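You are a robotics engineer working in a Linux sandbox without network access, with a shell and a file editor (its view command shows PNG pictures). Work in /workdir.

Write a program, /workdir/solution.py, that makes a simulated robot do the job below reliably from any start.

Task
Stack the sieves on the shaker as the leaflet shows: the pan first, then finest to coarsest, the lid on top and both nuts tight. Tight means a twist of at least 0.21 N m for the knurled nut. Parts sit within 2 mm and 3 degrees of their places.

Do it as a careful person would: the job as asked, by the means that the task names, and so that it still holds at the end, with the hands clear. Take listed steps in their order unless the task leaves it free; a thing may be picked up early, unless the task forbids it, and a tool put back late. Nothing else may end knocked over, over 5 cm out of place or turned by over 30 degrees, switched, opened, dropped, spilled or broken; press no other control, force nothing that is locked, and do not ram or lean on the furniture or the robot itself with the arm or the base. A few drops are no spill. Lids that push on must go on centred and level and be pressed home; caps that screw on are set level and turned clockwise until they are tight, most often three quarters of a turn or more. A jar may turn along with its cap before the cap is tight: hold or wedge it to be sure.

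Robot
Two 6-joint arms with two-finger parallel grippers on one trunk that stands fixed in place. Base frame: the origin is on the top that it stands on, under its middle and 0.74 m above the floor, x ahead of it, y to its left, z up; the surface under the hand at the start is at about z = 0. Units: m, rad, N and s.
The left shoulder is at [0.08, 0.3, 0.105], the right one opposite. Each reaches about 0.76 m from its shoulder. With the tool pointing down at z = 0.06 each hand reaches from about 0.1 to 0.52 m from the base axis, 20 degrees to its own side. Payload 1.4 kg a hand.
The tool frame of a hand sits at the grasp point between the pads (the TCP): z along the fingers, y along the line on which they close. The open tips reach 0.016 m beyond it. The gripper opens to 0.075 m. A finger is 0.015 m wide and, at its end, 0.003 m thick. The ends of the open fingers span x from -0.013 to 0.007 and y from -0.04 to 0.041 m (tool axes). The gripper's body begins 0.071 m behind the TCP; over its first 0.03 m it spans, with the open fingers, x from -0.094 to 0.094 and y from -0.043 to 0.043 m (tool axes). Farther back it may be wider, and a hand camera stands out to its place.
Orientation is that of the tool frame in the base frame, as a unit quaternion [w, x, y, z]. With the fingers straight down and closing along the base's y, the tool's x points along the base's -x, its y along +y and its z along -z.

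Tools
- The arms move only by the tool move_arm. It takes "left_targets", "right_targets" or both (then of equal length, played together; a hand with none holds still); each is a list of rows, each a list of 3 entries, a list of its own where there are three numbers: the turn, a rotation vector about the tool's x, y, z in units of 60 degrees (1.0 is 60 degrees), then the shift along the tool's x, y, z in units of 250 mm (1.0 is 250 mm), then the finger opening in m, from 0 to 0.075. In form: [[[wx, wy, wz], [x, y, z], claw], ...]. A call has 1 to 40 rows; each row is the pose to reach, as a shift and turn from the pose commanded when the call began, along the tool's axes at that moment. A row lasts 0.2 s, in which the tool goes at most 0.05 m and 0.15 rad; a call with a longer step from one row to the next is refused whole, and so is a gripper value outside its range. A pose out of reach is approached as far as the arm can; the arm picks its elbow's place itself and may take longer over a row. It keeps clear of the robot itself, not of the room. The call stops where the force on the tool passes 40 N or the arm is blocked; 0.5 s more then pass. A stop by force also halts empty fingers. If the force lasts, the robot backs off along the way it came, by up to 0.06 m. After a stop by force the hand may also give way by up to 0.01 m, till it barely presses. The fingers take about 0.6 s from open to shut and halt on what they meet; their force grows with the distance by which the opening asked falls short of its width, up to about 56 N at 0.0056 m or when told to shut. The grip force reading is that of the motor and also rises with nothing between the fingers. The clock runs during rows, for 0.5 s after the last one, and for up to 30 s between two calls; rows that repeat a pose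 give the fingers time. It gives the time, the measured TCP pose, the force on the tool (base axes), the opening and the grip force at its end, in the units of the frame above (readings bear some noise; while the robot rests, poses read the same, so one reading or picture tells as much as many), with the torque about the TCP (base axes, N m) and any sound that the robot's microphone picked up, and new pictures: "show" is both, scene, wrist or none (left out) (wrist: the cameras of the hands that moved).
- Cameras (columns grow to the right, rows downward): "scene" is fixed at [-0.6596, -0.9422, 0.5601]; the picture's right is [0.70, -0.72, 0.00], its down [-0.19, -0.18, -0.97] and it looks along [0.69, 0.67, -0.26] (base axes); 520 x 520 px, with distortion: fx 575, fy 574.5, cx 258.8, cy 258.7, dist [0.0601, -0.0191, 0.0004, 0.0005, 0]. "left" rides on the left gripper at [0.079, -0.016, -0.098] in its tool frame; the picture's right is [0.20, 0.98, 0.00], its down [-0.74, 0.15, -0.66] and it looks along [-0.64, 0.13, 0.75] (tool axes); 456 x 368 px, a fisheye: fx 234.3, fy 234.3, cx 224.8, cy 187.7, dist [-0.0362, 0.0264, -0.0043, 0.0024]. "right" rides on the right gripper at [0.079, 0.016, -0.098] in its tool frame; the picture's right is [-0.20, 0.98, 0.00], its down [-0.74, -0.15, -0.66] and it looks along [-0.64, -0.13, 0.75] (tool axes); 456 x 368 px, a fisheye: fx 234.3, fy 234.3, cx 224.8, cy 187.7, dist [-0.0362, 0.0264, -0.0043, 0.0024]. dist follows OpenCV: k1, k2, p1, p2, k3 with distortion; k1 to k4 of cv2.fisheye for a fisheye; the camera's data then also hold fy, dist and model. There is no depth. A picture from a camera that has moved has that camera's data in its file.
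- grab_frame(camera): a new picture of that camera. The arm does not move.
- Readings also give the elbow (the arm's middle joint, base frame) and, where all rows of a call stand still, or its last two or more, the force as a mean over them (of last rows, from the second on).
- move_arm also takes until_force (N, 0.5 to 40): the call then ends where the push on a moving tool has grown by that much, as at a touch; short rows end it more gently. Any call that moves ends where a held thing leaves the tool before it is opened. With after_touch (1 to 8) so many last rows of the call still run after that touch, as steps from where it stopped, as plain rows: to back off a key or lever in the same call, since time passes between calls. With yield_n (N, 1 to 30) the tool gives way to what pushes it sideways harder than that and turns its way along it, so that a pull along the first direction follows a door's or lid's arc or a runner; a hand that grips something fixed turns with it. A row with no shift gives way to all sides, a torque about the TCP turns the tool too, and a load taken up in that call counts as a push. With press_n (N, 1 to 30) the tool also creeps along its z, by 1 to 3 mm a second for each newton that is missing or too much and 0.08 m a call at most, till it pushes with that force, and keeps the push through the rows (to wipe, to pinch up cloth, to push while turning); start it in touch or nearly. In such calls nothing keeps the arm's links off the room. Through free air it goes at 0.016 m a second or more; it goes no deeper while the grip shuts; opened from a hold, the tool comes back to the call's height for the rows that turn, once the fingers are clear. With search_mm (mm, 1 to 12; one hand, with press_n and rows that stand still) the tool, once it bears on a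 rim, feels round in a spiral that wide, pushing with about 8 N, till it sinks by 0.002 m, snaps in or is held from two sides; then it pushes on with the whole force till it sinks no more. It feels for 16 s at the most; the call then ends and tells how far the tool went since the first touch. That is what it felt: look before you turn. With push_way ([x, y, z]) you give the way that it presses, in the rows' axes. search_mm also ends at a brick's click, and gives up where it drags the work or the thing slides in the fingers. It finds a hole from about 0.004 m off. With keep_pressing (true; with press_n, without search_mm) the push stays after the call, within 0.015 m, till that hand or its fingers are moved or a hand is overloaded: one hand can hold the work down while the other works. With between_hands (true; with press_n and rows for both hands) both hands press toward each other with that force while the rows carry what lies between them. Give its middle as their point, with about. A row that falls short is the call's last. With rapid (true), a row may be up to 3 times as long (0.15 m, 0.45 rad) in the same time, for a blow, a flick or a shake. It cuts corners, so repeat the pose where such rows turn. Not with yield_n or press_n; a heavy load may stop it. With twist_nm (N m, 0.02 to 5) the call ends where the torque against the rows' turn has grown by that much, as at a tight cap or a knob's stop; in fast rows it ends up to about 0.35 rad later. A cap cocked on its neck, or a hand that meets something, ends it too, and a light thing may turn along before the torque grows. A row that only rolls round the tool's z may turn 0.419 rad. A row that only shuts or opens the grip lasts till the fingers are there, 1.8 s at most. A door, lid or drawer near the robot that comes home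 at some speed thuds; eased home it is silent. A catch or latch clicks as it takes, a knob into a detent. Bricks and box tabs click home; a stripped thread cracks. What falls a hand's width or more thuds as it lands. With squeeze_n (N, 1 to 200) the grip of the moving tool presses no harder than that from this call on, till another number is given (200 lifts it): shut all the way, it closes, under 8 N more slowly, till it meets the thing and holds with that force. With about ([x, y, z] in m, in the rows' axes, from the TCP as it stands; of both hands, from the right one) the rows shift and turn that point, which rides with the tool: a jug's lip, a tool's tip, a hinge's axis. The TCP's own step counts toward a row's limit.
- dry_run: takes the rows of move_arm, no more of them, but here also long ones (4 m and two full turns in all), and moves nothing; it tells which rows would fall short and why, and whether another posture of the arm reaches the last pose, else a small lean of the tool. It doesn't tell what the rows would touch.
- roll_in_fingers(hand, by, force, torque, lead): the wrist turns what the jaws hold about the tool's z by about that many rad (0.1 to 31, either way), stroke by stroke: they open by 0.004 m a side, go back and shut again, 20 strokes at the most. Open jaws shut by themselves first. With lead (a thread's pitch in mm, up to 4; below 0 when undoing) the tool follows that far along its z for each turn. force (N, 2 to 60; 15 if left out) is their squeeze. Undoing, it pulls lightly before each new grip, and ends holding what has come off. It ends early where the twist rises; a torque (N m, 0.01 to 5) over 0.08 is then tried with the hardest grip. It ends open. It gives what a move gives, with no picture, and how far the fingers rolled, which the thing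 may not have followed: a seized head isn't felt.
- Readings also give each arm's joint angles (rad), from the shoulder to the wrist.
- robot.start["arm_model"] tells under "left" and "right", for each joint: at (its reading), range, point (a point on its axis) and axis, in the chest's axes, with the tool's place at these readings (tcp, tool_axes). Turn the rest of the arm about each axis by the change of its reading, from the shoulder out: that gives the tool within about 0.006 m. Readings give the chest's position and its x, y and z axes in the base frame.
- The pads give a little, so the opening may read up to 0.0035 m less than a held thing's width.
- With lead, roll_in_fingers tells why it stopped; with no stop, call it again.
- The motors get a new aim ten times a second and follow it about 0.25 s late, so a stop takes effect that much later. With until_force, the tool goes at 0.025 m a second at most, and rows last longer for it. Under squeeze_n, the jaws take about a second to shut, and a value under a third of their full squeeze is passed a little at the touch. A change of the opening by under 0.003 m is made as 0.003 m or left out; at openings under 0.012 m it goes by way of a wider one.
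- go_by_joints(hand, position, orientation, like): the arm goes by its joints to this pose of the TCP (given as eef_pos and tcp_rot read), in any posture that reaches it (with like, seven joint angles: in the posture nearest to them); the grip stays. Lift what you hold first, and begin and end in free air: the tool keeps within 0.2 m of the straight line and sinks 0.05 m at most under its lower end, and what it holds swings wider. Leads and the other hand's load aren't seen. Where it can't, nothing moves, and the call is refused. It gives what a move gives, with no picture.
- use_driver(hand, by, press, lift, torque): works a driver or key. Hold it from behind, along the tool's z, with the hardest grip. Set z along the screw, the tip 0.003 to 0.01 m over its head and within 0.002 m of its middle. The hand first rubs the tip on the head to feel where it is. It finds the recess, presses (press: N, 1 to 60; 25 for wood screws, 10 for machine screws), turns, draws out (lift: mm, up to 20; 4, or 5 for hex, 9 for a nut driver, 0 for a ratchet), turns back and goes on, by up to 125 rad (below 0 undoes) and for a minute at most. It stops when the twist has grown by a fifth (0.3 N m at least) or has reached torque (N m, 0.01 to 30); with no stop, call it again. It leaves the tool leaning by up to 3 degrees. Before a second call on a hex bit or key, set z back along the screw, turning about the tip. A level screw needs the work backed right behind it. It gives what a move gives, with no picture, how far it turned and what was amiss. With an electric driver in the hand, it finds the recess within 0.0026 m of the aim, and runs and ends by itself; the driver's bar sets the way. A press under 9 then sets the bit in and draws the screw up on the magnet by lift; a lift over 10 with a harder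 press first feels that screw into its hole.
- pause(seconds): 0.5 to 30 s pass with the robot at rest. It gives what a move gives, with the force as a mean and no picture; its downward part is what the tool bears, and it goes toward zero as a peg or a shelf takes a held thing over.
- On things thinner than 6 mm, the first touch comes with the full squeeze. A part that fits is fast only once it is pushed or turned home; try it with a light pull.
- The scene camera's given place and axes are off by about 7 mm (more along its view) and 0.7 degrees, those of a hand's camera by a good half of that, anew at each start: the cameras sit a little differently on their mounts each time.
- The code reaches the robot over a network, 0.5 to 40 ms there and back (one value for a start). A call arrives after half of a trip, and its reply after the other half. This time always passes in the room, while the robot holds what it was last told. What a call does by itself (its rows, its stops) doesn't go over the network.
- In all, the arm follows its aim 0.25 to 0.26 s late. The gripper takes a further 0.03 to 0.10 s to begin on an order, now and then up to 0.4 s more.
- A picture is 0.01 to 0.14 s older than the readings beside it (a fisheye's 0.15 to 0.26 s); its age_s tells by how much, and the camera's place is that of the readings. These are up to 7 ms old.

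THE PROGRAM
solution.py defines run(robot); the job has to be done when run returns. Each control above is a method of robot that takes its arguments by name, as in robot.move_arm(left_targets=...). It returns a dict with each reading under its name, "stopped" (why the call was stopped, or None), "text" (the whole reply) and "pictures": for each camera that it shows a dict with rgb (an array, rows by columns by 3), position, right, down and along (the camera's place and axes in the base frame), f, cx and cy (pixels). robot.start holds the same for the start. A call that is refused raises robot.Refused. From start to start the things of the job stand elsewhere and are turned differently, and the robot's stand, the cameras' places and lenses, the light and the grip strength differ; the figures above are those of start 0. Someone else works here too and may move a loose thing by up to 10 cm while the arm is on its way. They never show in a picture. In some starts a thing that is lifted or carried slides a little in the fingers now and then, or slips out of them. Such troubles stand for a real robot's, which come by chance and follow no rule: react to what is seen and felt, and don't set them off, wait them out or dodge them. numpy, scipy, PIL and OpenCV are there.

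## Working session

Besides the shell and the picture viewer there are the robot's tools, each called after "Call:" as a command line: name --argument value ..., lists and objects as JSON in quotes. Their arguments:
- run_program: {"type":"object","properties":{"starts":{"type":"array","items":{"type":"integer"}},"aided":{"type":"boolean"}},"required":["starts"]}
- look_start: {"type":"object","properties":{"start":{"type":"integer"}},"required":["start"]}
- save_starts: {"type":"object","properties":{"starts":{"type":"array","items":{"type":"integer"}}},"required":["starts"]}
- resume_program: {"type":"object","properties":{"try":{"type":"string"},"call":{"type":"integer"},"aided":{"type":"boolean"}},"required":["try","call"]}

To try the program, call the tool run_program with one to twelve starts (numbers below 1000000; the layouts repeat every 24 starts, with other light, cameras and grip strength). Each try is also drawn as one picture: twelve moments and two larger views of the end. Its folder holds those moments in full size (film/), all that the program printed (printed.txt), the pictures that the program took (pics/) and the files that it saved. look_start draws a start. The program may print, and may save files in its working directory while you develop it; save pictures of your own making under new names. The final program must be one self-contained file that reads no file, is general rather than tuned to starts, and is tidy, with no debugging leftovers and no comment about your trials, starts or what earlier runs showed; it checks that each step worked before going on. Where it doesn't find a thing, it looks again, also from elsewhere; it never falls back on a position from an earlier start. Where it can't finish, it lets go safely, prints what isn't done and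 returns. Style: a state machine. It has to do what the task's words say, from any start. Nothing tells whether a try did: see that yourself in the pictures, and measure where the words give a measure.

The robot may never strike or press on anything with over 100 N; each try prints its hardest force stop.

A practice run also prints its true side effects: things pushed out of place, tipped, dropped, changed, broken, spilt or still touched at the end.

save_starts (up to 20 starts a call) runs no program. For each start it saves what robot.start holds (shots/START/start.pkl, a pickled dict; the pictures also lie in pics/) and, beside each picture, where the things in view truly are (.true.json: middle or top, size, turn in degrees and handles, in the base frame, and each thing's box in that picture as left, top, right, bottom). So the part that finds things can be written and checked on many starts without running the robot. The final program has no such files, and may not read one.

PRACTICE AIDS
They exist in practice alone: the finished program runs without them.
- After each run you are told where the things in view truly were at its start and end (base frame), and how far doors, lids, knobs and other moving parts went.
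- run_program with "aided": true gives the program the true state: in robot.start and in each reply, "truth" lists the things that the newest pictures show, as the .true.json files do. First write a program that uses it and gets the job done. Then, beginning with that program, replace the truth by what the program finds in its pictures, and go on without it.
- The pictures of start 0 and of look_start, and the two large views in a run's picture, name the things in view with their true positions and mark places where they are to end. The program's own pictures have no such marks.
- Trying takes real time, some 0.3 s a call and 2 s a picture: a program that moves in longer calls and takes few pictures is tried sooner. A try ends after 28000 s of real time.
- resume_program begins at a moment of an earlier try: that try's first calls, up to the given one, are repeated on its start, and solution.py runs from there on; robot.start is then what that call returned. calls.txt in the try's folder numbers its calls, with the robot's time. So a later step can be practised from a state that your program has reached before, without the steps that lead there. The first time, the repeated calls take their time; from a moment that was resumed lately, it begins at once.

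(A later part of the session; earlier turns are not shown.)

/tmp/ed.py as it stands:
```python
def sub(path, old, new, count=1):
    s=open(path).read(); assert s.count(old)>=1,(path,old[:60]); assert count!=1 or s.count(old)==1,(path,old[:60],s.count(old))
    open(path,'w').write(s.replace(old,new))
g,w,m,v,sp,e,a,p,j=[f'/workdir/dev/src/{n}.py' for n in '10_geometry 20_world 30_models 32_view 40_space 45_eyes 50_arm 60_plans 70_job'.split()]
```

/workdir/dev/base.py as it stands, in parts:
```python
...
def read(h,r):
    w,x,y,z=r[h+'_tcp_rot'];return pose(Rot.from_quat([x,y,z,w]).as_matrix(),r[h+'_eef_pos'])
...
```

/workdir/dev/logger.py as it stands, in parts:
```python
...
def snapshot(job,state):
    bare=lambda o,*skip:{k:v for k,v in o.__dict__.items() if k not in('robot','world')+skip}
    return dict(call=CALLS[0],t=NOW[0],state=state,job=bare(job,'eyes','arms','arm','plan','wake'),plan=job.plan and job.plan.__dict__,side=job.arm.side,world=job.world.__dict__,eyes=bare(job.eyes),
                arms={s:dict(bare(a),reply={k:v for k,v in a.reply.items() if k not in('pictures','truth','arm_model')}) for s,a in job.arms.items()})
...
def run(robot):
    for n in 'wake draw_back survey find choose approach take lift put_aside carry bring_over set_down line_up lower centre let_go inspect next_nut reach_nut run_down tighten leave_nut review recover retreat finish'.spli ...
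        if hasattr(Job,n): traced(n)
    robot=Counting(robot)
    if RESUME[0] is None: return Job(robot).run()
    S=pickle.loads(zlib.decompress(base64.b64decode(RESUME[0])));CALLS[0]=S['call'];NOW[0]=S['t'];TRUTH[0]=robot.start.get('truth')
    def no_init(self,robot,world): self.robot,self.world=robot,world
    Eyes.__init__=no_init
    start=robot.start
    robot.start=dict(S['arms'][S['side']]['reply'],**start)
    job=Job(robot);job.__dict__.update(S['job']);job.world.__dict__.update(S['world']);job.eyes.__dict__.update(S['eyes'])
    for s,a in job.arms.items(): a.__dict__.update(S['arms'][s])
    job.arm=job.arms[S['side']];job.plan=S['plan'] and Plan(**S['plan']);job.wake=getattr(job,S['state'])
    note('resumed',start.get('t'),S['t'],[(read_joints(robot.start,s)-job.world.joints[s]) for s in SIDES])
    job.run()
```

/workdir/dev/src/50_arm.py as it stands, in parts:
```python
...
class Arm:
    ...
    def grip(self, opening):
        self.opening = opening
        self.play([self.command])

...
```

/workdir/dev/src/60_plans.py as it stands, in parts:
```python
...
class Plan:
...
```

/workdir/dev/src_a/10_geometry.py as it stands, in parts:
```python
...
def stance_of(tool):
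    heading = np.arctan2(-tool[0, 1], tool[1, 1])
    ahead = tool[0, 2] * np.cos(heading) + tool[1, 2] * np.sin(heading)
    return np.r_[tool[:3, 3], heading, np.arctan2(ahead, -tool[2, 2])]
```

Call:
run_program --starts '[27,76,79,81,87,94,95,54,1029,1087,1049,1008]' --aided true

```text
start 27: the program crashed; ended at 609 s after 280 calls; force stops 0; side effects: none; picture: runs/036_start27/film.png
truly, at the start (base frame, m): sieve pan middle [0.131, -0.126, 0.017], turned 30.0 degrees; blue sieve middle [0.243, 0.364, 0.017], turned -145.0 degrees; green sieve middle [0.32, 0.015, 0.017], turned -111.0 degrees; yellow sieve middle [0.43, 0.599, 0.017], turned -171.0 degrees; red sieve middle [0.183, 0.603, 0.017], turned 127.0 degrees; black sieve middle [0.434, 0.449, 0.017], turned 90.0 degrees; clamp lid middle [0.512, -0.049, 0.019], turned -168.0 degrees; knurled nut middle [0.181, 0.128, 0.008], turned 104.0 degrees; knurled nut middle [0.121, 0.03, 0.008], turned 151.0 degrees; leaflet middle [0.664, 0.585, 0.133], turned -91.0 degrees
truly, at the end (base frame, m): sieve pan middle [0.368, 0.21, 0.064], turned 106.0 degrees; blue sieve middle [0.368, 0.211, 0.09], turned -77.0 degrees; green sieve middle [0.368, 0.21, 0.116], turned -109.0 degrees; yellow sieve middle [0.368, 0.21, 0.142], turned 144.0 degrees; red sieve middle [0.368, 0.21, 0.168], turned -39.0 degrees; black sieve middle [0.368, 0.21, 0.194], turned 44.0 degrees; clamp lid middle [0.367, 0.21, 0.224], turned -90.0 degrees; knurled nut middle [0.194, 0.086, 0.008], turned 149.0 degrees
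The pan is in its place.
The blue sieve is in its place.
The green sieve is in its place.
The yellow sieve is in its place.
The red sieve is in its place.
The black sieve is in its place.
The lid is in its place.
The first nut is in its place.
Setback in take: the fingers missed the second nut.
Traceback (most recent call last):
  File "solution.py", line 2306, in run
    if RESUME[0] is None: return Job(robot).run()
                                 ~~~~~~~~~~~~~~^^
  File "solution.py", line 1709, in run
    state = state()
  File "solution.py", line 2297, in g
    dump('snaps.pkl',snapshot(self,name))
    ~~~~^^^^^^^^^^^^^^^^^^^^^^^^^^^^^^^^^
  File "solution.py", line 2239, in dump
    with open(f,'ab') as h: pickle.dump(e,h)
                            ~~~~~~~~~~~^^^^^
_pickle.PicklingError: Can't pickle <class '<run_path>.Plan'>: import of module '<run_path>' failed

start 76: the program ran to its end; ended at 1254 s after 491 calls; force stops 0; side effects: none; picture: runs/036_start76/film.png
truly, at the start (base frame, m): sieve pan middle [0.168, -0.097, 0.017], turned 109.0 degrees; blue sieve middle [0.309, 0.394, 0.017], turned -56.0 degrees; green sieve middle [0.149, 0.13, 0.017], turned 102.0 degrees; yellow sieve middle [0.478, 0.401, 0.017], turned 99.0 degrees; red sieve middle [0.191, 0.568, 0.017], turned -112.0 degrees; black sieve middle [0.538, 0.22, 0.017], turned -121.0 degrees; clamp lid middle [0.422, -0.118, 0.019], turned 180.0 degrees; knurled nut middle [0.156, 0.253, 0.008], turned 82.0 degrees; knurled nut middle [0.298, 0.499, 0.008], turned 179.0 degrees; leaflet middle [0.667, 0.54, 0.133], turned -90.0 degrees
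truly, at the end (base frame, m): sieve pan middle [0.369, 0.21, 0.064], turned 160.0 degrees; blue sieve middle [0.369, 0.21, 0.09], turned -173.0 degrees; green sieve middle [0.369, 0.21, 0.116], turned -105.0 degrees; yellow sieve middle [0.368, 0.21, 0.142], turned 59.0 degrees; red sieve middle [0.368, 0.21, 0.168], turned 83.0 degrees; black sieve middle [0.367, 0.21, 0.194], turned -87.0 degrees; clamp lid middle [0.367, 0.21, 0.224], turned -90.0 degrees; knurled nut middle [0.368, 0.28, 0.234], turned 1.0 degrees; knurled nut middle [0.368, 0.14, 0.234], turned 60.0 degrees
The pan is in its place.
The blue sieve is in its place.
The green sieve is in its place.
The yellow sieve is in its place.
The red sieve is in its place.
The black sieve is in its place.
Setback in lift: stopped in row 8 (left hand): the held thing left the tool; the commanded pose is now the measured one.
The lid is in its place.
The first nut is in its place.
The second nut is in its place.
The sieves are stacked, and the lid is clamped.

start 79: the program ran to its end; ended at 1163 s after 470 calls; force stops 0; side effects: none; picture: runs/036_start79/film.png
truly, at the start (base frame, m): sieve pan middle [0.427, -0.334, 0.017], turned -98.0 degrees; blue sieve middle [0.219, 0.27, 0.017], turned -80.0 degrees; green sieve middle [0.139, -0.029, 0.017], turned -93.0 degrees; yellow sieve middle [0.455, 0.449, 0.017], turned 77.0 degrees; red sieve middle [0.22, 0.477, 0.017], turned -149.0 degrees; black sieve middle [0.459, 0.26, 0.017], turned -78.0 degrees; clamp lid middle [0.566, -0.13, 0.019], turned 77.0 degrees; knurled nut middle [0.226, 0.129, 0.008], turned 54.0 degrees; knurled nut middle [0.247, -0.021, 0.008], turned -130.0 degrees; leaflet middle [0.667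, 0.44, 0.133], turned -90.0 degrees
truly, at the end (base frame, m): sieve pan middle [0.368, 0.11, 0.064], turned -85.0 degrees; blue sieve middle [0.368, 0.11, 0.09], turned 177.0 degrees; green sieve middle [0.368, 0.11, 0.116], turned -165.0 degrees; yellow sieve middle [0.368, 0.11, 0.142], turned -7.0 degrees; red sieve middle [0.367, 0.11, 0.168], turned 52.0 degrees; black sieve middle [0.367, 0.11, 0.194], turned -58.0 degrees; clamp lid middle [0.367, 0.11, 0.224], turned 90.0 degrees; knurled nut middle [0.368, 0.04, 0.234], turned 6.0 degrees; knurled nut middle [0.368, 0.18, 0.234], turned 118.0 degrees
The pan is in its place.
The blue sieve is in its place.
The green sieve is in its place.
The yellow sieve is in its place.
The red sieve is in its place.
The black sieve is in its place.
The lid is in its place.
The first nut is in its place.
The second nut is in its place.
The sieves are stacked, and the lid is clamped.

start 81: the program ran to its end; ended at 1367 s after 550 calls; force stops 0; side effects: none; picture: runs/036_start81/film.png
truly, at the start (base frame, m): sieve pan middle [0.233, -0.352, 0.017], turned -55.0 degrees; blue sieve middle [0.227, 0.141, 0.017], turned 74.0 degrees; green sieve middle [0.21, -0.158, 0.017], turned -156.0 degrees; yellow sieve middle [0.443, 0.442, 0.017], turned -29.0 degrees; red sieve middle [0.246, 0.336, 0.017], turned 92.0 degrees; black sieve middle [0.447, 0.204, 0.017], turned -103.0 degrees; clamp lid middle [0.512, -0.18, 0.019], turned 74.0 degrees; knurled nut middle [0.222, 0.017, 0.008], turned 118.0 degrees; knurled nut middle [0.121, 0.214, 0.008], turned -66.0 degrees; leaflet middle [0.662, 0.34, 0.133], turned -92.0 degrees
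truly, at the end (base frame, m): sieve pan middle [0.368, 0.01, 0.064], turned 101.0 degrees; blue sieve middle [0.368, 0.01, 0.09], turned 75.0 degrees; green sieve middle [0.368, 0.01, 0.116], turned -87.0 degrees; yellow sieve middle [0.368, 0.01, 0.142], turned -55.0 degrees; red sieve middle [0.367, 0.01, 0.168], turned -33.0 degrees; black sieve middle [0.367, 0.01, 0.194], turned -101.0 degrees; clamp lid middle [0.367, 0.01, 0.224], turned 90.0 degrees; knurled nut middle [0.368, -0.06, 0.234], turned 104.0 degrees; knurled nut middle [0.368, 0.08, 0.234], turned 107.0 degrees
The pan is in its place.
Setback in lift: stopped in row 6 (right hand): the held thing left the tool; the commanded pose is now the measured one.
The blue sieve is in its place.
The green sieve is in its place.
Setback in carry: stopped in row 5 (left hand): the held thing left the tool; the commanded pose is now the measured one.
The yellow sieve is in its place.
The red sieve is in its place.
Setback in lift: stopped in row 7 (left hand): the held thing left the tool; the commanded pose is now the measured one.
The black sieve is in its place.
The lid is in its place.
The first nut is in its place.
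Setback in lift: stopped in row 6 (left hand): the held thing left the tool; the commanded pose is now the measured one.
The second nut is in its place.
The sieves are stacked, and the lid is clamped.

start 87: the program ran to its end; ended at 1284 s after 515 calls; force stops 0; side effects: none; picture: runs/036_start87/film.png
truly, at the start (base frame, m): sieve pan middle [0.237, -0.051, 0.017], turned 95.0 degrees; blue sieve middle [0.131, 0.462, 0.017], turned 83.0 degrees; green sieve middle [0.294, 0.113, 0.017], turned 5.0 degrees; yellow sieve middle [0.411, 0.534, 0.017], turned 11.0 degrees; red sieve middle [0.176, 0.621, 0.017], turned -120.0 degrees; black sieve middle [0.529, 0.354, 0.017], turned 180.0 degrees; clamp lid middle [0.459, 0.08, 0.019], turned -101.0 degrees; knurled nut middle [0.175, 0.312, 0.008], turned 168.0 degrees; knurled nut middle [0.21, 0.203, 0.008], turned -179.0 degrees
truly, at the end (base frame, m): sieve pan middle [0.368, 0.31, 0.064], turned 145.0 degrees; blue sieve middle [0.368, 0.31, 0.09], turned -75.0 degrees; green sieve middle [0.368, 0.311, 0.116], turned 37.0 degrees; yellow sieve middle [0.368, 0.31, 0.142], turned 16.0 degrees; red sieve middle [0.368, 0.31, 0.168], turned -86.0 degrees; black sieve middle [0.368, 0.31, 0.194], turned -106.0 degrees; clamp lid middle [0.367, 0.31, 0.224], turned -90.0 degrees; knurled nut middle [0.368, 0.38, 0.234], turned -153.0 degrees; knurled nut middle [0.368, 0.24, 0.235], turned 161.0 degrees
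The pan is in its place.
The blue sieve is in its place.
The green sieve is in its place.
There is no way to bring the yellow sieve to its place.
The yellow sieve is in its place.
Setback in carry: stopped in row 9 (left hand): the held thing left the tool; the commanded pose is now the measured one.
The red sieve is in its place.
The black sieve is in its place.
The lid is in its place.
The first nut is in its place.
Setback in lift: stopped in row 6 (left hand): the held thing left the tool; the commanded pose is now the measured one.
The second nut is in its place.
The sieves are stacked, and the lid is clamped.

start 94: the program ran to its end; ended at 1320 s after 523 calls; force stops 0; side effects: none; picture: runs/036_start94/film.png
truly, at the start (base frame, m): sieve pan middle [0.243, -0.232, 0.017], turned -134.0 degrees; blue sieve middle [0.212, 0.239, 0.017], turned -71.0 degrees; green sieve middle [0.186, -0.016, 0.017], turned 95.0 degrees; yellow sieve middle [0.454, 0.468, 0.017], turned -171.0 degrees; red sieve middle [0.21, 0.415, 0.017], turned -31.0 degrees; black sieve middle [0.424, 0.312, 0.017], turned 46.0 degrees; clamp lid middle [0.424, -0.199, 0.019], turned 123.0 degrees; knurled nut middle [0.162, 0.079, 0.008], turned -44.0 degrees; knurled nut middle [0.515, -0.02, 0.008], turned 73.0 degrees; leaflet middle [0.664, 0.419, 0.133], turned -89.0 degrees
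truly, at the end (base frame, m): sieve pan middle [0.368, 0.11, 0.064], turned -38.0 degrees; blue sieve middle [0.368, 0.11, 0.09], turned -170.0 degrees; green sieve middle [0.368, 0.11, 0.116], turned 32.0 degrees; yellow sieve middle [0.368, 0.11, 0.142], turned 130.0 degrees; red sieve middle [0.368, 0.11, 0.168], turned 176.0 degrees; black sieve middle [0.368, 0.11, 0.194], turned 46.0 degrees; clamp lid middle [0.367, 0.11, 0.224], turned 90.0 degrees; knurled nut middle [0.368, 0.18, 0.234], turned -65.0 degrees; knurled nut middle [0.368, 0.04, 0.235], turned 125.0 degrees
The pan is in its place.
The blue sieve is in its place.
The green sieve is in its place.
The yellow sieve is in its place.
The red sieve is in its place.
The black sieve is in its place.
The lid is in its place.
The first nut is in its place.
Setback in carry: stopped in row 10 (left hand): the held thing left the tool; the commanded pose is now the measured one.
Setback in set_down: stopped in row 8 (right hand): the held thing left the tool; the commanded pose is now the measured one.
Setback in lift: stopped in row 8 (left hand): the held thing left the tool; the commanded pose is now the measured one.
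The second nut is in its place.
The sieves are stacked, and the lid is clamped.

start 95: the program ran to its end; ended at 1275 s after 493 calls; force stops 0; side effects: none; picture: runs/036_start95/film.png
truly, at the start (base frame, m): sieve pan middle [0.291, -0.409, 0.017], turned 144.0 degrees; blue sieve middle [0.197, 0.197, 0.017], turned 19.0 degrees; green sieve middle [0.121, -0.115, 0.017], turned 154.0 degrees; yellow sieve middle [0.475, 0.391, 0.017], turned 100.0 degrees; red sieve middle [0.211, 0.366, 0.017], turned 52.0 degrees; black sieve middle [0.495, 0.089, 0.017], turned -84.0 degrees; clamp lid middle [0.569, -0.167, 0.019], turned 78.0 degrees; knurled nut middle [0.242, -0.141, 0.008], turned -159.0 degrees; knurled nut middle [0.24, -0.088, 0.008], turned 92.0 degrees; leaflet middle [0.67, 0.334, 0.133], turned -89.0 degrees
truly, at the end (base frame, m): sieve pan middle [0.368, 0.01, 0.064], turned 176.0 degrees; blue sieve middle [0.368, 0.01, 0.09], turned -40.0 degrees; green sieve middle [0.368, 0.01, 0.116], turned -106.0 degrees; yellow sieve middle [0.368, 0.01, 0.142], turned -8.0 degrees; red sieve middle [0.368, 0.01, 0.168], turned -76.0 degrees; black sieve middle [0.368, 0.01, 0.194], turned -105.0 degrees; clamp lid middle [0.368, 0.01, 0.224], turned 90.0 degrees; knurled nut middle [0.368, 0.08, 0.235], turned 169.0 degrees
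Setback in lift: stopped in row 6 (right hand): the held thing left the tool; the commanded pose is now the measured one.
Setback in lift: stopped in row 8 (right hand): the held thing left the tool; the commanded pose is now the measured one.
The pan is in its place.
The blue sieve is in its place.
The green sieve is in its place.
Setback in lift: stopped in row 7 (left hand): the held thing left the tool; the commanded pose is now the measured one.
The yellow sieve is in its place.
The red sieve is in its place.
The black sieve is in its place.
The lid is in its place.
The first nut is in its place.
The second nut is in its place.
The sieves are stacked, and the lid is clamped.

start 54: the program ran to its end; ended at 502 s after 218 calls; force stops 0; side effects: none; picture: runs/036_start54/film.png
truly, at the start (base frame, m): sieve pan middle [0.35, -0.613, 0.017], turned 113.0 degrees; blue sieve middle [0.118, -0.141, 0.017], turned 154.0 degrees; green sieve middle [0.211, -0.367, 0.017], turned 115.0 degrees; yellow sieve middle [0.442, 0.189, 0.017], turned 156.0 degrees; red sieve middle [0.256, 0.18, 0.017], turned -164.0 degrees; black sieve middle [0.422, 0.028, 0.017], turned -173.0 degrees; clamp lid middle [0.539, -0.434, 0.019], turned 175.0 degrees; knurled nut middle [0.42, -0.36, 0.008], turned 74.0 degrees; knurled nut middle [0.192, 0.046, 0.008], turned -147.0 degrees; leaflet middle [0.669, 0.153, 0.133], turned -90.0 degrees
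truly, at the end (base frame, m): sieve pan middle [0.368, -0.19, 0.064], turned 143.0 degrees; blue sieve middle [0.368, -0.191, 0.09], turned -119.0 degrees; green sieve middle [0.367, -0.19, 0.116], turned -118.0 degrees; yellow sieve middle [0.363, -0.191, 0.147], turned 135.0 degrees; red sieve middle [0.256, 0.18, 0.017], turned -164.0 degrees; black sieve middle [0.422, 0.028, 0.017], turned -173.0 degrees; clamp lid middle [0.539, -0.434, 0.019], turned 175.0 degrees; knurled nut middle [0.42, -0.36, 0.008], turned 74.0 degrees; knurled nut middle [0.192, 0.046, 0.008], turned -147.0 degrees
The pan is in its place.
The blue sieve is in its place.
Setback in carry: stopped in row 4 (right hand): the held thing left the tool; the commanded pose is now the measured one.
The green sieve is in its place.
Setback in let_go: a pose is out of reach.
The yellow sieve is nowhere to be seen.
Not done: the yellow sieve is not in its place; the red sieve is not in its place; the black sieve is not in its place; the lid is not in its place; the first nut is not in its place; the second nut is not in its place; the first nut is not tight; the second nut is not tight.

start 1029: the program ran to its end; ended at 1151 s after 496 calls; force stops 0; side effects: none; picture: runs/036_start1029/film.png
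truly, at the start (base frame, m): sieve pan middle [0.165, -0.464, 0.017], turned 70.0 degrees; blue sieve middle [0.157, -0.065, 0.017], turned -162.0 degrees; green sieve middle [0.298, -0.297, 0.017], turned 167.0 degrees; yellow sieve middle [0.39, 0.352, 0.017], turned -54.0 degrees; red sieve middle [0.295, 0.146, 0.017], turned 176.0 degrees; black sieve middle [0.451, 0.074, 0.017], turned 81.0 degrees; clamp lid middle [0.529, -0.267, 0.019], turned -157.0 degrees; knurled nut middle [0.512, -0.03, 0.008], turned -45.0 degrees; knurled nut middle [0.227, -0.2, 0.008], turned -108.0 degrees; leaflet middle [0.631, 0.255, 0.133], turned -88.0 degrees
truly, at the end (base frame, m): sieve pan middle [0.368, -0.09, 0.064], turned -141.0 degrees; blue sieve middle [0.369, -0.09, 0.09], turned -110.0 degrees; green sieve middle [0.368, -0.09, 0.116], turned -124.0 degrees; yellow sieve middle [0.368, -0.09, 0.142], turned 178.0 degrees; red sieve middle [0.368, -0.09, 0.168], turned 172.0 degrees; black sieve middle [0.369, -0.09, 0.194], turned 97.0 degrees; clamp lid middle [0.368, -0.09, 0.224], turned -90.0 degrees; knurled nut middle [0.461, -0.012, 0.008], turned -63.0 degrees; knurled nut middle [0.368, -0.16, 0.242], turned -81.0 degrees
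The pan is in its place.
Setback in carry: stopped in row 9 (left hand): the held thing left the tool; the commanded pose is now the measured one.
The blue sieve is in its place.
The green sieve is in its place.
The yellow sieve is in its place.
The red sieve is in its place.
The black sieve is in its place.
The lid is in its place.
Setback in carry: stopped in row 7 (left hand): the held thing left the tool; the commanded pose is now the measured one.
Setback in carry: stopped in row 6 (right hand): the held thing left the tool; the commanded pose is now the measured one.
There is no way to bring the first nut to its place.
The first nut is in its place.
There is no way to bring the second nut to its place.
There is no way to bring the second nut to its place.
There is no way to bring the second nut to its place.
There is no way to bring the second nut to its place.
Not done: the second nut is not in its place; the first nut is not tight; the second nut is not tight.

start 1087: the program ran to its end; ended at 1263 s after 502 calls; force stops 0; side effects: none; picture: runs/036_start1087/film.png
truly, at the start (base frame, m): sieve pan middle [0.427, -0.334, 0.017], turned -98.0 degrees; blue sieve middle [0.219, 0.27, 0.017], turned -80.0 degrees; green sieve middle [0.139, -0.029, 0.017], turned -93.0 degrees; yellow sieve middle [0.455, 0.449, 0.017], turned 77.0 degrees; red sieve middle [0.22, 0.477, 0.017], turned -149.0 degrees; black sieve middle [0.459, 0.26, 0.017], turned -78.0 degrees; clamp lid middle [0.566, -0.13, 0.019], turned 77.0 degrees; knurled nut middle [0.226, 0.129, 0.008], turned 54.0 degrees; knurled nut middle [0.247, -0.021, 0.008], turned -130.0 degrees; leaflet middle [0.667, 0.44, 0.133], turned -90.0 degrees
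truly, at the end (base frame, m): sieve pan middle [0.368, 0.11, 0.064], turned -92.0 degrees; blue sieve middle [0.369, 0.11, 0.09], turned 174.0 degrees; green sieve middle [0.368, 0.11, 0.116], turned -165.0 degrees; yellow sieve middle [0.368, 0.11, 0.142], turned -8.0 degrees; red sieve middle [0.367, 0.11, 0.168], turned 52.0 degrees; black sieve middle [0.368, 0.11, 0.194], turned -56.0 degrees; clamp lid middle [0.367, 0.11, 0.224], turned 90.0 degrees
Setback in carry: stopped in row 10 (right hand): the held thing left the tool; the commanded pose is now the measured one.
The pan is in its place.
The blue sieve is in its place.
The green sieve is in its place.
The yellow sieve is in its place.
The red sieve is in its place.
The black sieve is in its place.
Setback in lift: stopped in row 7 (left hand): the held thing left the tool; the commanded pose is now the measured one.
The lid is in its place.
The first nut is in its place.
The second nut is in its place.
The sieves are stacked, and the lid is clamped.

start 1049: the program ran to its end; ended at 1198 s after 470 calls; force stops 0; side effects: none; picture: runs/036_start1049/film.png
truly, at the start (base frame, m): sieve pan middle [0.337, -0.008, 0.017], turned 93.0 degrees; blue sieve middle [0.533, 0.254, 0.017], turned 123.0 degrees; green sieve middle [0.142, 0.123, 0.017], turned 9.0 degrees; yellow sieve middle [0.43, 0.489, 0.017], turned -16.0 degrees; red sieve middle [0.273, 0.388, 0.017], turned -106.0 degrees; black sieve middle [0.114, 0.535, 0.017], turned 165.0 degrees; clamp lid middle [0.518, -0.066, 0.019], turned -140.0 degrees; knurled nut middle [0.203, 0.277, 0.008], turned 87.0 degrees; knurled nut middle [0.257, 0.292, 0.008], turned 14.0 degrees; leaflet middle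 [0.666, 0.556, 0.133], turned -90.0 degrees
truly, at the end (base frame, m): sieve pan middle [0.369, 0.21, 0.064], turned 30.0 degrees; blue sieve middle [0.368, 0.21, 0.09], turned 27.0 degrees; green sieve middle [0.369, 0.21, 0.116], turned 166.0 degrees; yellow sieve middle [0.369, 0.21, 0.142], turned -143.0 degrees; red sieve middle [0.368, 0.21, 0.168], turned -116.0 degrees; black sieve middle [0.368, 0.21, 0.194], turned -14.0 degrees; clamp lid middle [0.367, 0.21, 0.224], turned -90.0 degrees; knurled nut middle [0.368, 0.28, 0.234], turned -101.0 degrees; knurled nut middle [0.368, 0.14, 0.235], turned -27.0 degrees
The pan is in its place.
The blue sieve is in its place.
The green sieve is in its place.
The yellow sieve is in its place.
The red sieve is in its place.
The black sieve is in its place.
The lid is in its place.
The first nut is in its place.
The second nut is in its place.
The sieves are stacked, and the lid is clamped.

start 1008: the program ran to its end; ended at 1203 s after 471 calls; force stops 0; side effects: none; picture: runs/036_start1008/film.png
truly, at the start (base frame, m): sieve pan middle [0.405, -0.407, 0.017], turned 177.0 degrees; blue sieve middle [0.236, 0.183, 0.017], turned -61.0 degrees; green sieve middle [0.299, -0.246, 0.017], turned -84.0 degrees; yellow sieve middle [0.392, 0.381, 0.017], turned -91.0 degrees; red sieve middle [0.248, 0.393, 0.017], turned -2.0 degrees; black sieve middle [0.432, 0.231, 0.017], turned -131.0 degrees; clamp lid middle [0.486, -0.186, 0.019], turned 100.0 degrees; knurled nut middle [0.3, -0.147, 0.008], turned -75.0 degrees; knurled nut middle [0.25, 0.032, 0.008], turned -48.0 degrees; leaflet middle [0.67, 0.312, 0.133], turned -90.0 degrees
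truly, at the end (base frame, m): sieve pan middle [0.368, 0.01, 0.064], turned -158.0 degrees; blue sieve middle [0.368, 0.01, 0.09], turned -145.0 degrees; green sieve middle [0.368, 0.01, 0.116], turned 17.0 degrees; yellow sieve middle [0.368, 0.01, 0.142], turned -178.0 degrees; red sieve middle [0.368, 0.01, 0.168], turned -136.0 degrees; black sieve middle [0.368, 0.01, 0.194], turned -130.0 degrees; clamp lid middle [0.367, 0.01, 0.224], turned 90.0 degrees
The pan is in its place.
The blue sieve is in its place.
The green sieve is in its place.
The yellow sieve is in its place.
The red sieve is in its place.
The black sieve is in its place.
The lid is in its place.
The first nut is in its place.
The second nut is in its place.
The sieves are stacked, and the lid is clamped.
```

```bash
cd /workdir
python - <<'EOF'
import sys; sys.path.insert(0,'/tmp')
from ed import *
L='/workdir/dev/logger.py'
sub(L,"job=bare(job,'eyes','arms','arm','plan','wake'),","job=bare(job,'eyes','arms','arm','plan','wake','failed'),failed=[q.__dict__ for q in job.failed],")
sub(L,"job.arm=job.arms[S['side']];","job.failed=[Plan(**q) for q in S.get('failed',[])];job.arm=job.arms[S['side']];")
EOF
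grep -n "approach.*yellow" runs/036_start54/notes.txt; awk '/approach.*yellow/{f=1} f' runs/036_start54/notes.txt | cut -c1-260 | head -70
```

```text
90: 287.9 > approach #126 yellow sieve left tilt 0.78 h -1.31->-1.31 ease 0.60 0 None
116: 386.5 > approach #166 yellow sieve right tilt 0.62 h 1.05->1.05 ease 0.77 0 None
 287.9 > approach #126 yellow sieve left tilt 0.78 h -1.31->-1.31 ease 0.60 0 None
 293.2 look43 r lid:0.69/2 fir:0.88/0   | true [0.442 0.189 0.017] yaw 156.0 tilt 0
 297.9 look44 l yel:0.78/0 bla:0.83/1 gre:0.89/0 red:0.71/6 blu:0.91/0 sec:0.83/0 sha:0.78/0   | true [0.442 0.189 0.017] yaw 156.0 tilt 0
 297.9 > take #130
 304.8 look45 l yel:0.66/4 bla:0.67/0 red:0.63/3 blu:0.89/1 sha:0.72/1 gre:0.89/0   | true [0.442 0.189 0.017] yaw 156.0 tilt 0
 310.6 > lift #135
 312.9 look46 l yel:0.70/4 bla:0.80/2 gre:0.86/1 sha:0.79/0 red:0.74/2 blu:0.91/0 sec:0.85/0   | true [0.44  0.191 0.086] yaw 159.0 tilt 2
 312.9 > carry #137
 319.3 look47 l yel:0.83/2 gre:0.79/3 blu:0.90/0 sha:0.89/4 fir:0.88/0   | true [ 0.299 -0.195  0.168] yaw 158.0 tilt 5
 326.1 > bring_over #141
 328.9 > line_up #142
 328.9 look48 l yel:0.76/0 gre:0.85/1 blu:0.88/0 pan:0.72/1 sha:0.85/1   | off -0.7,0.8 aside 1.1 up 30.6 lean 0.4 | true [ 0.367 -0.189  0.173] yaw 158.0 tilt 0
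 340.1 look49 l yel:0.77/0 gre:0.86/1 blu:0.88/0 pan:0.72/0 sha:0.88/2   | off -0.8,1.4 aside 1.7 up 10.7 lean 0.4 | true [ 0.367 -0.189  0.152] yaw 158.0 tilt 0
 349.7 look50 l yel:0.78/0 gre:0.88/10 blu:0.87/8 pan:0.70/2 sha:0.87/4   | off 0.2,1.3 aside 1.3 up 9.1 lean 0.1 | true [ 0.368 -0.188  0.147] yaw 158.0 tilt 0
 359.3 look51 l yel:0.77/0 gre:0.87/3 blu:0.88/6 pan:0.64/3 sha:0.85/7   | off 0.8,-1.0 aside 1.3 up 14.1 lean 1.4 | true [ 0.369 -0.191  0.156] yaw 158.0 tilt 1
 369.0 look52 l yel:0.78/0 gre:0.87/2 blu:0.87/4 pan:0.69/3 sha:0.86/7   | off 0.9,-0.2 aside 0.9 up 12.9 lean 0.5 | true [ 0.369 -0.19   0.155] yaw 158.0 tilt 0
 369.0 > lower #156
 376.5 look53 l yel:0.79/0 blu:0.83/2 pan:0.74/1 sha:0.87/2 gre:0.87/3   | off -0.4,1.6 aside 1.7 up 0.6 lean 0.3 | true [ 0.368 -0.189  0.142] yaw 158.0 tilt 0
 376.5 > centre #160
 382.1 look54 l yel:0.80/0 gre:0.88/3 blu:0.88/8 pan:0.75/3 sha:0.87/3   | off 0.3,-0.6 aside 0.6 up 0.0 lean 0.4 | true [ 0.369 -0.191  0.142] yaw 158.0 tilt 0
 382.1 > let_go #163
 386.5 EXC Setback('a pose is out of reach')
 386.5 > recover #165
 386.5 > retreat #165
 386.5 look55 l yel:0.74/1 gre:0.86/4 blu:0.87/3 pan:0.75/3 sha:0.87/2   | true [ 0.369 -0.191  0.142] yaw 158.0 tilt 0
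 386.5 > choose #166
 386.5 > approach #166 yellow sieve right tilt 0.62 h 1.05->1.05 ease 0.77 0 None
 392.6 look56 l red:0.85/1 bla:0.92/1   | true [ 0.363 -0.191  0.147] yaw 135.0 tilt 19
 397.7 look57 r red:0.78/4 bla:0.80/1 blu:0.87/1 sha:0.74/8 sec:0.86/1 gre:0.66/2 LOST {'yellow sieve'}  | true [ 0.363 -0.191  0.147] yaw 135.0 tilt 19
 397.7 > choose #170
 397.7 > find #170
 401.9 look58 r red:0.82/0 lid:0.75/0 sha:0.91/3 gre:0.72/0 sec:0.85/0 fir:0.86/0 blu:0.83/3 bla:0.89/0   | true [ 0.363 -0.191  0.147] yaw 135.0 tilt 19
 407.1 look59 r lid:0.68/0 fir:0.89/0   | true [ 0.363 -0.191  0.147] yaw 135.0 tilt 19
 411.2 look60 l red:0.86/2 bla:0.89/2 sec:0.91/0 sha:0.77/0   | true [ 0.363 -0.191  0.147] yaw 135.0 tilt 19
 415.9 look61 l bla:0.91/2 red:0.83/1 gre:0.73/0 blu:0.85/0 sha:0.87/2   | true [ 0.363 -0.191  0.147] yaw 135.0 tilt 19
 421.1 look62 l red:0.86/2 bla:0.92/0   | true [ 0.363 -0.191  0.147] yaw 135.0 tilt 19
 428.4 look63 r gre:0.64/5 red:0.82/2 blu:0.89/1 sha:0.92/3 sec:0.86/0 bla:0.90/0   | true [ 0.363 -0.191  0.147] yaw 135.0 tilt 19
 433.5 look64 r lid:0.69/2 fir:0.89/0 sha:0.85/3 blu:0.85/0 gre:0.69/1   | true [ 0.363 -0.191  0.147] yaw 135.0 tilt 19
 436.9 look65 r lid:0.69/0 fir:0.88/0   | true [ 0.363 -0.191  0.147] yaw 135.0 tilt 19
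 439.0 look66 r lid:0.70/2 fir:0.88/0   | true [ 0.363 -0.191  0.147] yaw 135.0 tilt 19
 443.5 look67 l red:0.85/0 bla:0.92/0 sec:0.90/0   | true [ 0.363 -0.191  0.147] yaw 135.0 tilt 19
 447.7 look68 l red:0.84/0 gre:0.69/0 sec:0.90/0 blu:0.90/0 sha:0.89/3 bla:0.85/0   | true [ 0.363 -0.191  0.147] yaw 135.0 tilt 19
 451.5 look69 l bla:0.89/2 gre:0.66/2 blu:0.86/0 sha:0.89/4   | true [ 0.363 -0.191  0.147] yaw 135.0 tilt 19
 455.8 look70 l bla:0.84/2   | true [ 0.363 -0.191  0.147] yaw 135.0 tilt 19
 460.0 look71 l    | true [ 0.363 -0.191  0.147] yaw 135.0 tilt 19
 463.5 look72 l red:0.86/1 bla:0.91/1   | true [ 0.363 -0.191  0.147] yaw 135.0 tilt 19
 466.7 look73 l red:0.85/3 bla:0.90/2   | true [ 0.363 -0.191  0.147] yaw 135.0 tilt 19
 474.1 look74 r gre:0.64/4 blu:0.89/2 sha:0.92/4 bla:0.88/1   | true [ 0.363 -0.191  0.147] yaw 135.0 tilt 19
 477.6 look75 r lid:0.72/1 red:0.81/0 sec:0.87/0 bla:0.89/0 fir:0.88/0 sha:0.88/4   | true [ 0.363 -0.191  0.147] yaw 135.0 tilt 19
 481.5 look76 r bla:0.89/3 red:0.78/0 gre:0.65/3 blu:0.84/2 sha:0.86/8   | true [ 0.363 -0.191  0.147] yaw 135.0 tilt 19
 487.6 look77 r lid:0.78/1 bla:0.67/1 sha:0.72/3 fir:0.91/0   | true [ 0.363 -0.191  0.147] yaw 135.0 tilt 19
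 491.8 look78 r lid:0.72/0 fir:0.90/0   | true [ 0.363 -0.191  0.147] yaw 135.0 tilt 19
 495.6 look79 r lid:0.79/0   | true [ 0.363 -0.191  0.147] yaw 135.0 tilt 19
 498.9 look80 r gre:0.61/3 blu:0.86/2 sha:0.84/1 bla:0.90/0   | true [ 0.363 -0.191  0.147] yaw 135.0 tilt 19
 498.9 > finish #216
 502.2 look81 r lid:0.69/2 fir:0.87/0   | true [ 0.363 -0.191  0.147] yaw 135.0 tilt 19
```

```bash
cd /workdir; export OMP_NUM_THREADS=1 OPENBLAS_NUM_THREADS=1; cat dev/replay.py | head -40; cat > dev/t64.py <<'EOF'
exec(open('/workdir/dev/lib.py').read())
def load(f):
    f=open(f,'rb');R=[]
    while True:
        try:R.append(pickle.load(f))
        except EOFError:return R
R=load(f'runs/{sys.argv[1]}/replies.pkl')
for r in R:
    if int(sys.argv[2])<=r['call']<=int(sys.argv[3]):
        s=r['side'];print(r['call'],r['tag'],s,np.array(r[s+'_joint angles']),'cmd',r['command'],'st',stance_of(r['tool']),r[s+'_finger_gap'],r.get('stopped'))
EOF
python dev/t64.py 036_start54 134 168 | cut -c1-230
```

```text
exec(open('/workdir/dev/lib.py').read())
import copy
def entries(path):
    out=[]
    with open(path,'rb') as f:
        while True:
            try: out.append(pickle.load(f))
            except EOFError: return out
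def picture(e):
    p=dict(e['pic']);p['rgb']=cv2.imdecode(np.frombuffer(p['rgb'],np.uint8),1);return p
def restore(e):
    w=World.__new__(World);w.__dict__.update(copy.deepcopy(e['world']))
    y=Eyes.__new__(Eyes);y.__dict__.update(copy.deepcopy(e['eyes']));y.world=w;y.robot=None
    if not hasattr(y,'levels'): y.levels={s:(y.gains[s],levelling_blur(picture(e))) for s in SIDES}
    return w,y
def view_of(e,w,y):
    side=e['side'];v=View(picture(e),*y.levels[side]);v.mask_hand(w.mount(side),e['gap'])
    balls=arm_balls(other(side),w.joints[other(side)]);v.mask_balls(carry(inverse(w.camera(side)),balls[:,:3]),balls[:,3]);y.place_blockers(v,side);return v
def upgrade(w):
    if not hasattr(w,'attitude'):
        w.attitude={n:np.eye(4) for n in PARTS+UNNAMED+['shaker']}
    return w
_restore=restore
def restore(e):
    w,y=_restore(e);upgrade(w)
    if not hasattr(y,'fallen'): y.fallen={}
    return w,y
def job_of(S):
    job=Job.__new__(Job);S=copy.deepcopy(S);job.__dict__.update(S['job']);job.world=World.__new__(World);job.world.__dict__.update(S['world'])
    job.eyes=Eyes.__new__(Eyes);job.eyes.__dict__.update(S['eyes']);job.eyes.world=job.world;job.arms={}
    for s in SIDES: a=job.arms[s]=Arm.__new__(Arm);a.__dict__.update(S['arms'][s]);a.world=job.world
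    job.arm=job.arms[S['side']];job.plan=S['plan'] and Plan(**S['plan']);return job
def snap(run,call,state): return job_of([s for s in entries(f'/workdir/runs/{run}/snaps.pkl') if s['call']==call and s['state']==state][0])
def show_plan(p): return p and f'{p.name} {p.side} tilt {stance_of(p.grasp)[4]:.2f} h {p.heading:.2f}->{p.place_heading:.2f} ease {p.ease:.2f} spot {p.spot} {p.place_tilt}'
134 take left [ 0.115  0.108  0.     2.182  0.438  0.833 -1.108] cmd [-0.1138  0.073   2.1108  0.5448 -0.7427 -1.1128] st [ 0.3865  0.1902  0.0312 -1.3035  0.7796] 0.0278 None
135 take left [ 0.117  0.108  0.     2.182  0.44   0.833 -1.107] cmd [-0.1197  0.1058  2.1666  0.4564 -0.7481 -1.1112] st [ 0.3858  0.1896  0.0311 -1.3049  0.7789] 0.0032 None
136 lift left [ 0.117  0.005  0.     2.004  0.712  0.833 -1.107] cmd [-0.1197  0.1058  2.1666  0.4564 -0.7481 -1.1112] st [ 0.3839  0.1894  0.0997 -1.306   0.782 ] 0.0032 None
138 carry left [ 1.218  0.492  0.     1.122  0.667  1.473 -0.101] cmd [-0.1194 -0.0113  1.9496  0.7349 -0.7494 -1.1119] st [ 0.2512 -0.1982  0.185  -1.3077  0.7904] 0.0029 None
140 carry left [ 1.21   0.583  0.     0.932  0.845  1.47  -0.099] cmd [-1.218   0.491   1.0907  0.6722 -0.1044 -0.1184] st [ 0.2528 -0.1958  0.1846 -1.3021  0.7076] 0.0029 None
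141 carry left [ 1.21   0.602  0.     0.923  0.85   1.471 -0.101] cmd [-1.2089  0.5978  0.8787  0.8616 -0.1087 -0.1107] st [ 0.2538 -0.1973  0.1776 -1.3027  0.6928] 0.0029 None
142 bring_over left [ 1.079  0.806  0.     0.525  1.044  1.384 -0.206] cmd [-1.2157  0.5819  0.8953  0.8465 -0.0977 -0.1066] st [ 0.32   -0.1931  0.1897 -1.3068  0.7074] 0.0029 None
144 line_up left [ 1.077  0.735  0.     0.744  0.899  1.384 -0.208] cmd [-1.0785  0.8276  0.4544  1.07   -0.1977 -0.2222] st [ 0.3204 -0.1931  0.1667 -1.3074  0.7   ] 0.0029 None
145 line_up left [ 1.082  0.712  0.     0.766  0.878  1.389 -0.204] cmd [-1.0776  0.695   0.725   0.8799 -0.197  -0.2233] st [ 0.3186 -0.1941  0.1737 -1.3062  0.7208] 0.0029 None
146 line_up left [ 1.079  0.75   0.     0.703  0.932  1.384 -0.206] cmd [-1.084   0.7151  0.7099  0.8962 -0.186  -0.2128] st [ 0.3192 -0.1929  0.1698 -1.3074  0.6944] 0.0029 None
148 line_up left [ 1.077  0.723  0.     0.735  0.897  1.382 -0.208] cmd [-1.0821  0.7331  0.6866  0.9181 -0.1903 -0.2149] st [ 0.3203 -0.1939  0.1751 -1.309   0.7191] 0.0029 None
149 line_up left [ 1.077  0.735  0.     0.752  0.902  1.381 -0.209] cmd [-1.0818  0.714   0.7183  0.8901 -0.191  -0.2155] st [ 0.3191 -0.1918  0.1622 -1.3099  0.687 ] 0.0029 None
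151 line_up left [ 1.082  0.724  0.     0.759  0.895  1.384 -0.204] cmd [-1.0834  0.7183  0.7234  0.8919 -0.19   -0.2144] st [ 0.3172 -0.1936  0.1698 -1.3115  0.706 ] 0.0029 None
152 line_up left [ 1.079  0.719  0.     0.766  0.876  1.386 -0.202] cmd [-1.0846  0.7158  0.7205  0.8918 -0.1886 -0.2099] st [ 0.3203 -0.1951  0.1722 -1.3055  0.7221] 0.0029 None
154 line_up left [ 1.077  0.737  0.     0.738  0.908  1.381 -0.206] cmd [-1.082   0.7216  0.7108  0.8966 -0.1895 -0.2102] st [ 0.3193 -0.1928  0.1672 -1.3105  0.6963] 0.0029 None
155 line_up left [ 1.077  0.744  0.     0.717  0.915  1.386 -0.202] cmd [-1.0816  0.7312  0.6937  0.9165 -0.1914 -0.2113] st [ 0.3208 -0.1939  0.1701 -1.304   0.7024] 0.0029 None
157 lower left [ 1.079  0.749  0.     0.735  0.911  1.384 -0.202] cmd [-1.0831  0.7267  0.6966  0.9113 -0.1894 -0.2096] st [ 0.3183 -0.1938  0.1611 -1.3091  0.6834] 0.0029 None
158 lower left [ 1.079  0.716  0.     0.812  0.855  1.386 -0.206] cmd [-1.0831  0.7667  0.6966  0.9113 -0.1894 -0.2096] st [ 0.3188 -0.193   0.158  -1.3101  0.6955] 0.0029 None
159 lower left [ 1.082  0.721  0.     0.805  0.864  1.386 -0.202] cmd [-1.084   0.7111  0.773   0.8597 -0.1896 -0.2108] st [ 0.3169 -0.1932  0.1569 -1.3097  0.6889] 0.0029 None
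161 centre left [ 1.084  0.745  0.     0.759  0.887  1.388 -0.204] cmd [-1.0845  0.7265  0.7834  0.8918 -0.1934 -0.204 ] st [ 0.3196 -0.1954  0.1581 -1.3087  0.6885] 0.0029 None
162 centre left [ 1.084  0.759  0.     0.731  0.908  1.386 -0.201] cmd [-1.0887  0.7382  0.7199  0.8959 -0.1909 -0.2093] st [ 0.3192 -0.1957  0.1583 -1.3074  0.6824] 0.0029 None
164 let_go left [ 1.084  0.757  0.     0.74   0.906  1.386 -0.201] cmd [-1.0887  0.7511  0.7383  0.9215 -0.1944 -0.2024] st [ 0.3192 -0.1943  0.1549 -1.3057  0.6736] 0.0179 None
165 let_go left [ 1.086  0.789  0.     0.634  0.983  1.386 -0.201] cmd [-1.0887  0.7511  0.7383  0.9215 -0.1944 -0.2024] st [ 0.3177 -0.1942  0.1666 -1.3076  0.672 ] 0.0179 None
167 approach left [-0.183 -0.298  0.     1.977  1.332  1.552 -0.012] cmd [-1.0897  0.789   0.6089  1.0079 -0.1917 -0.2025] st [0.2267 0.3332 0.1468 0.2131 0.0555] 0.0179 None
```

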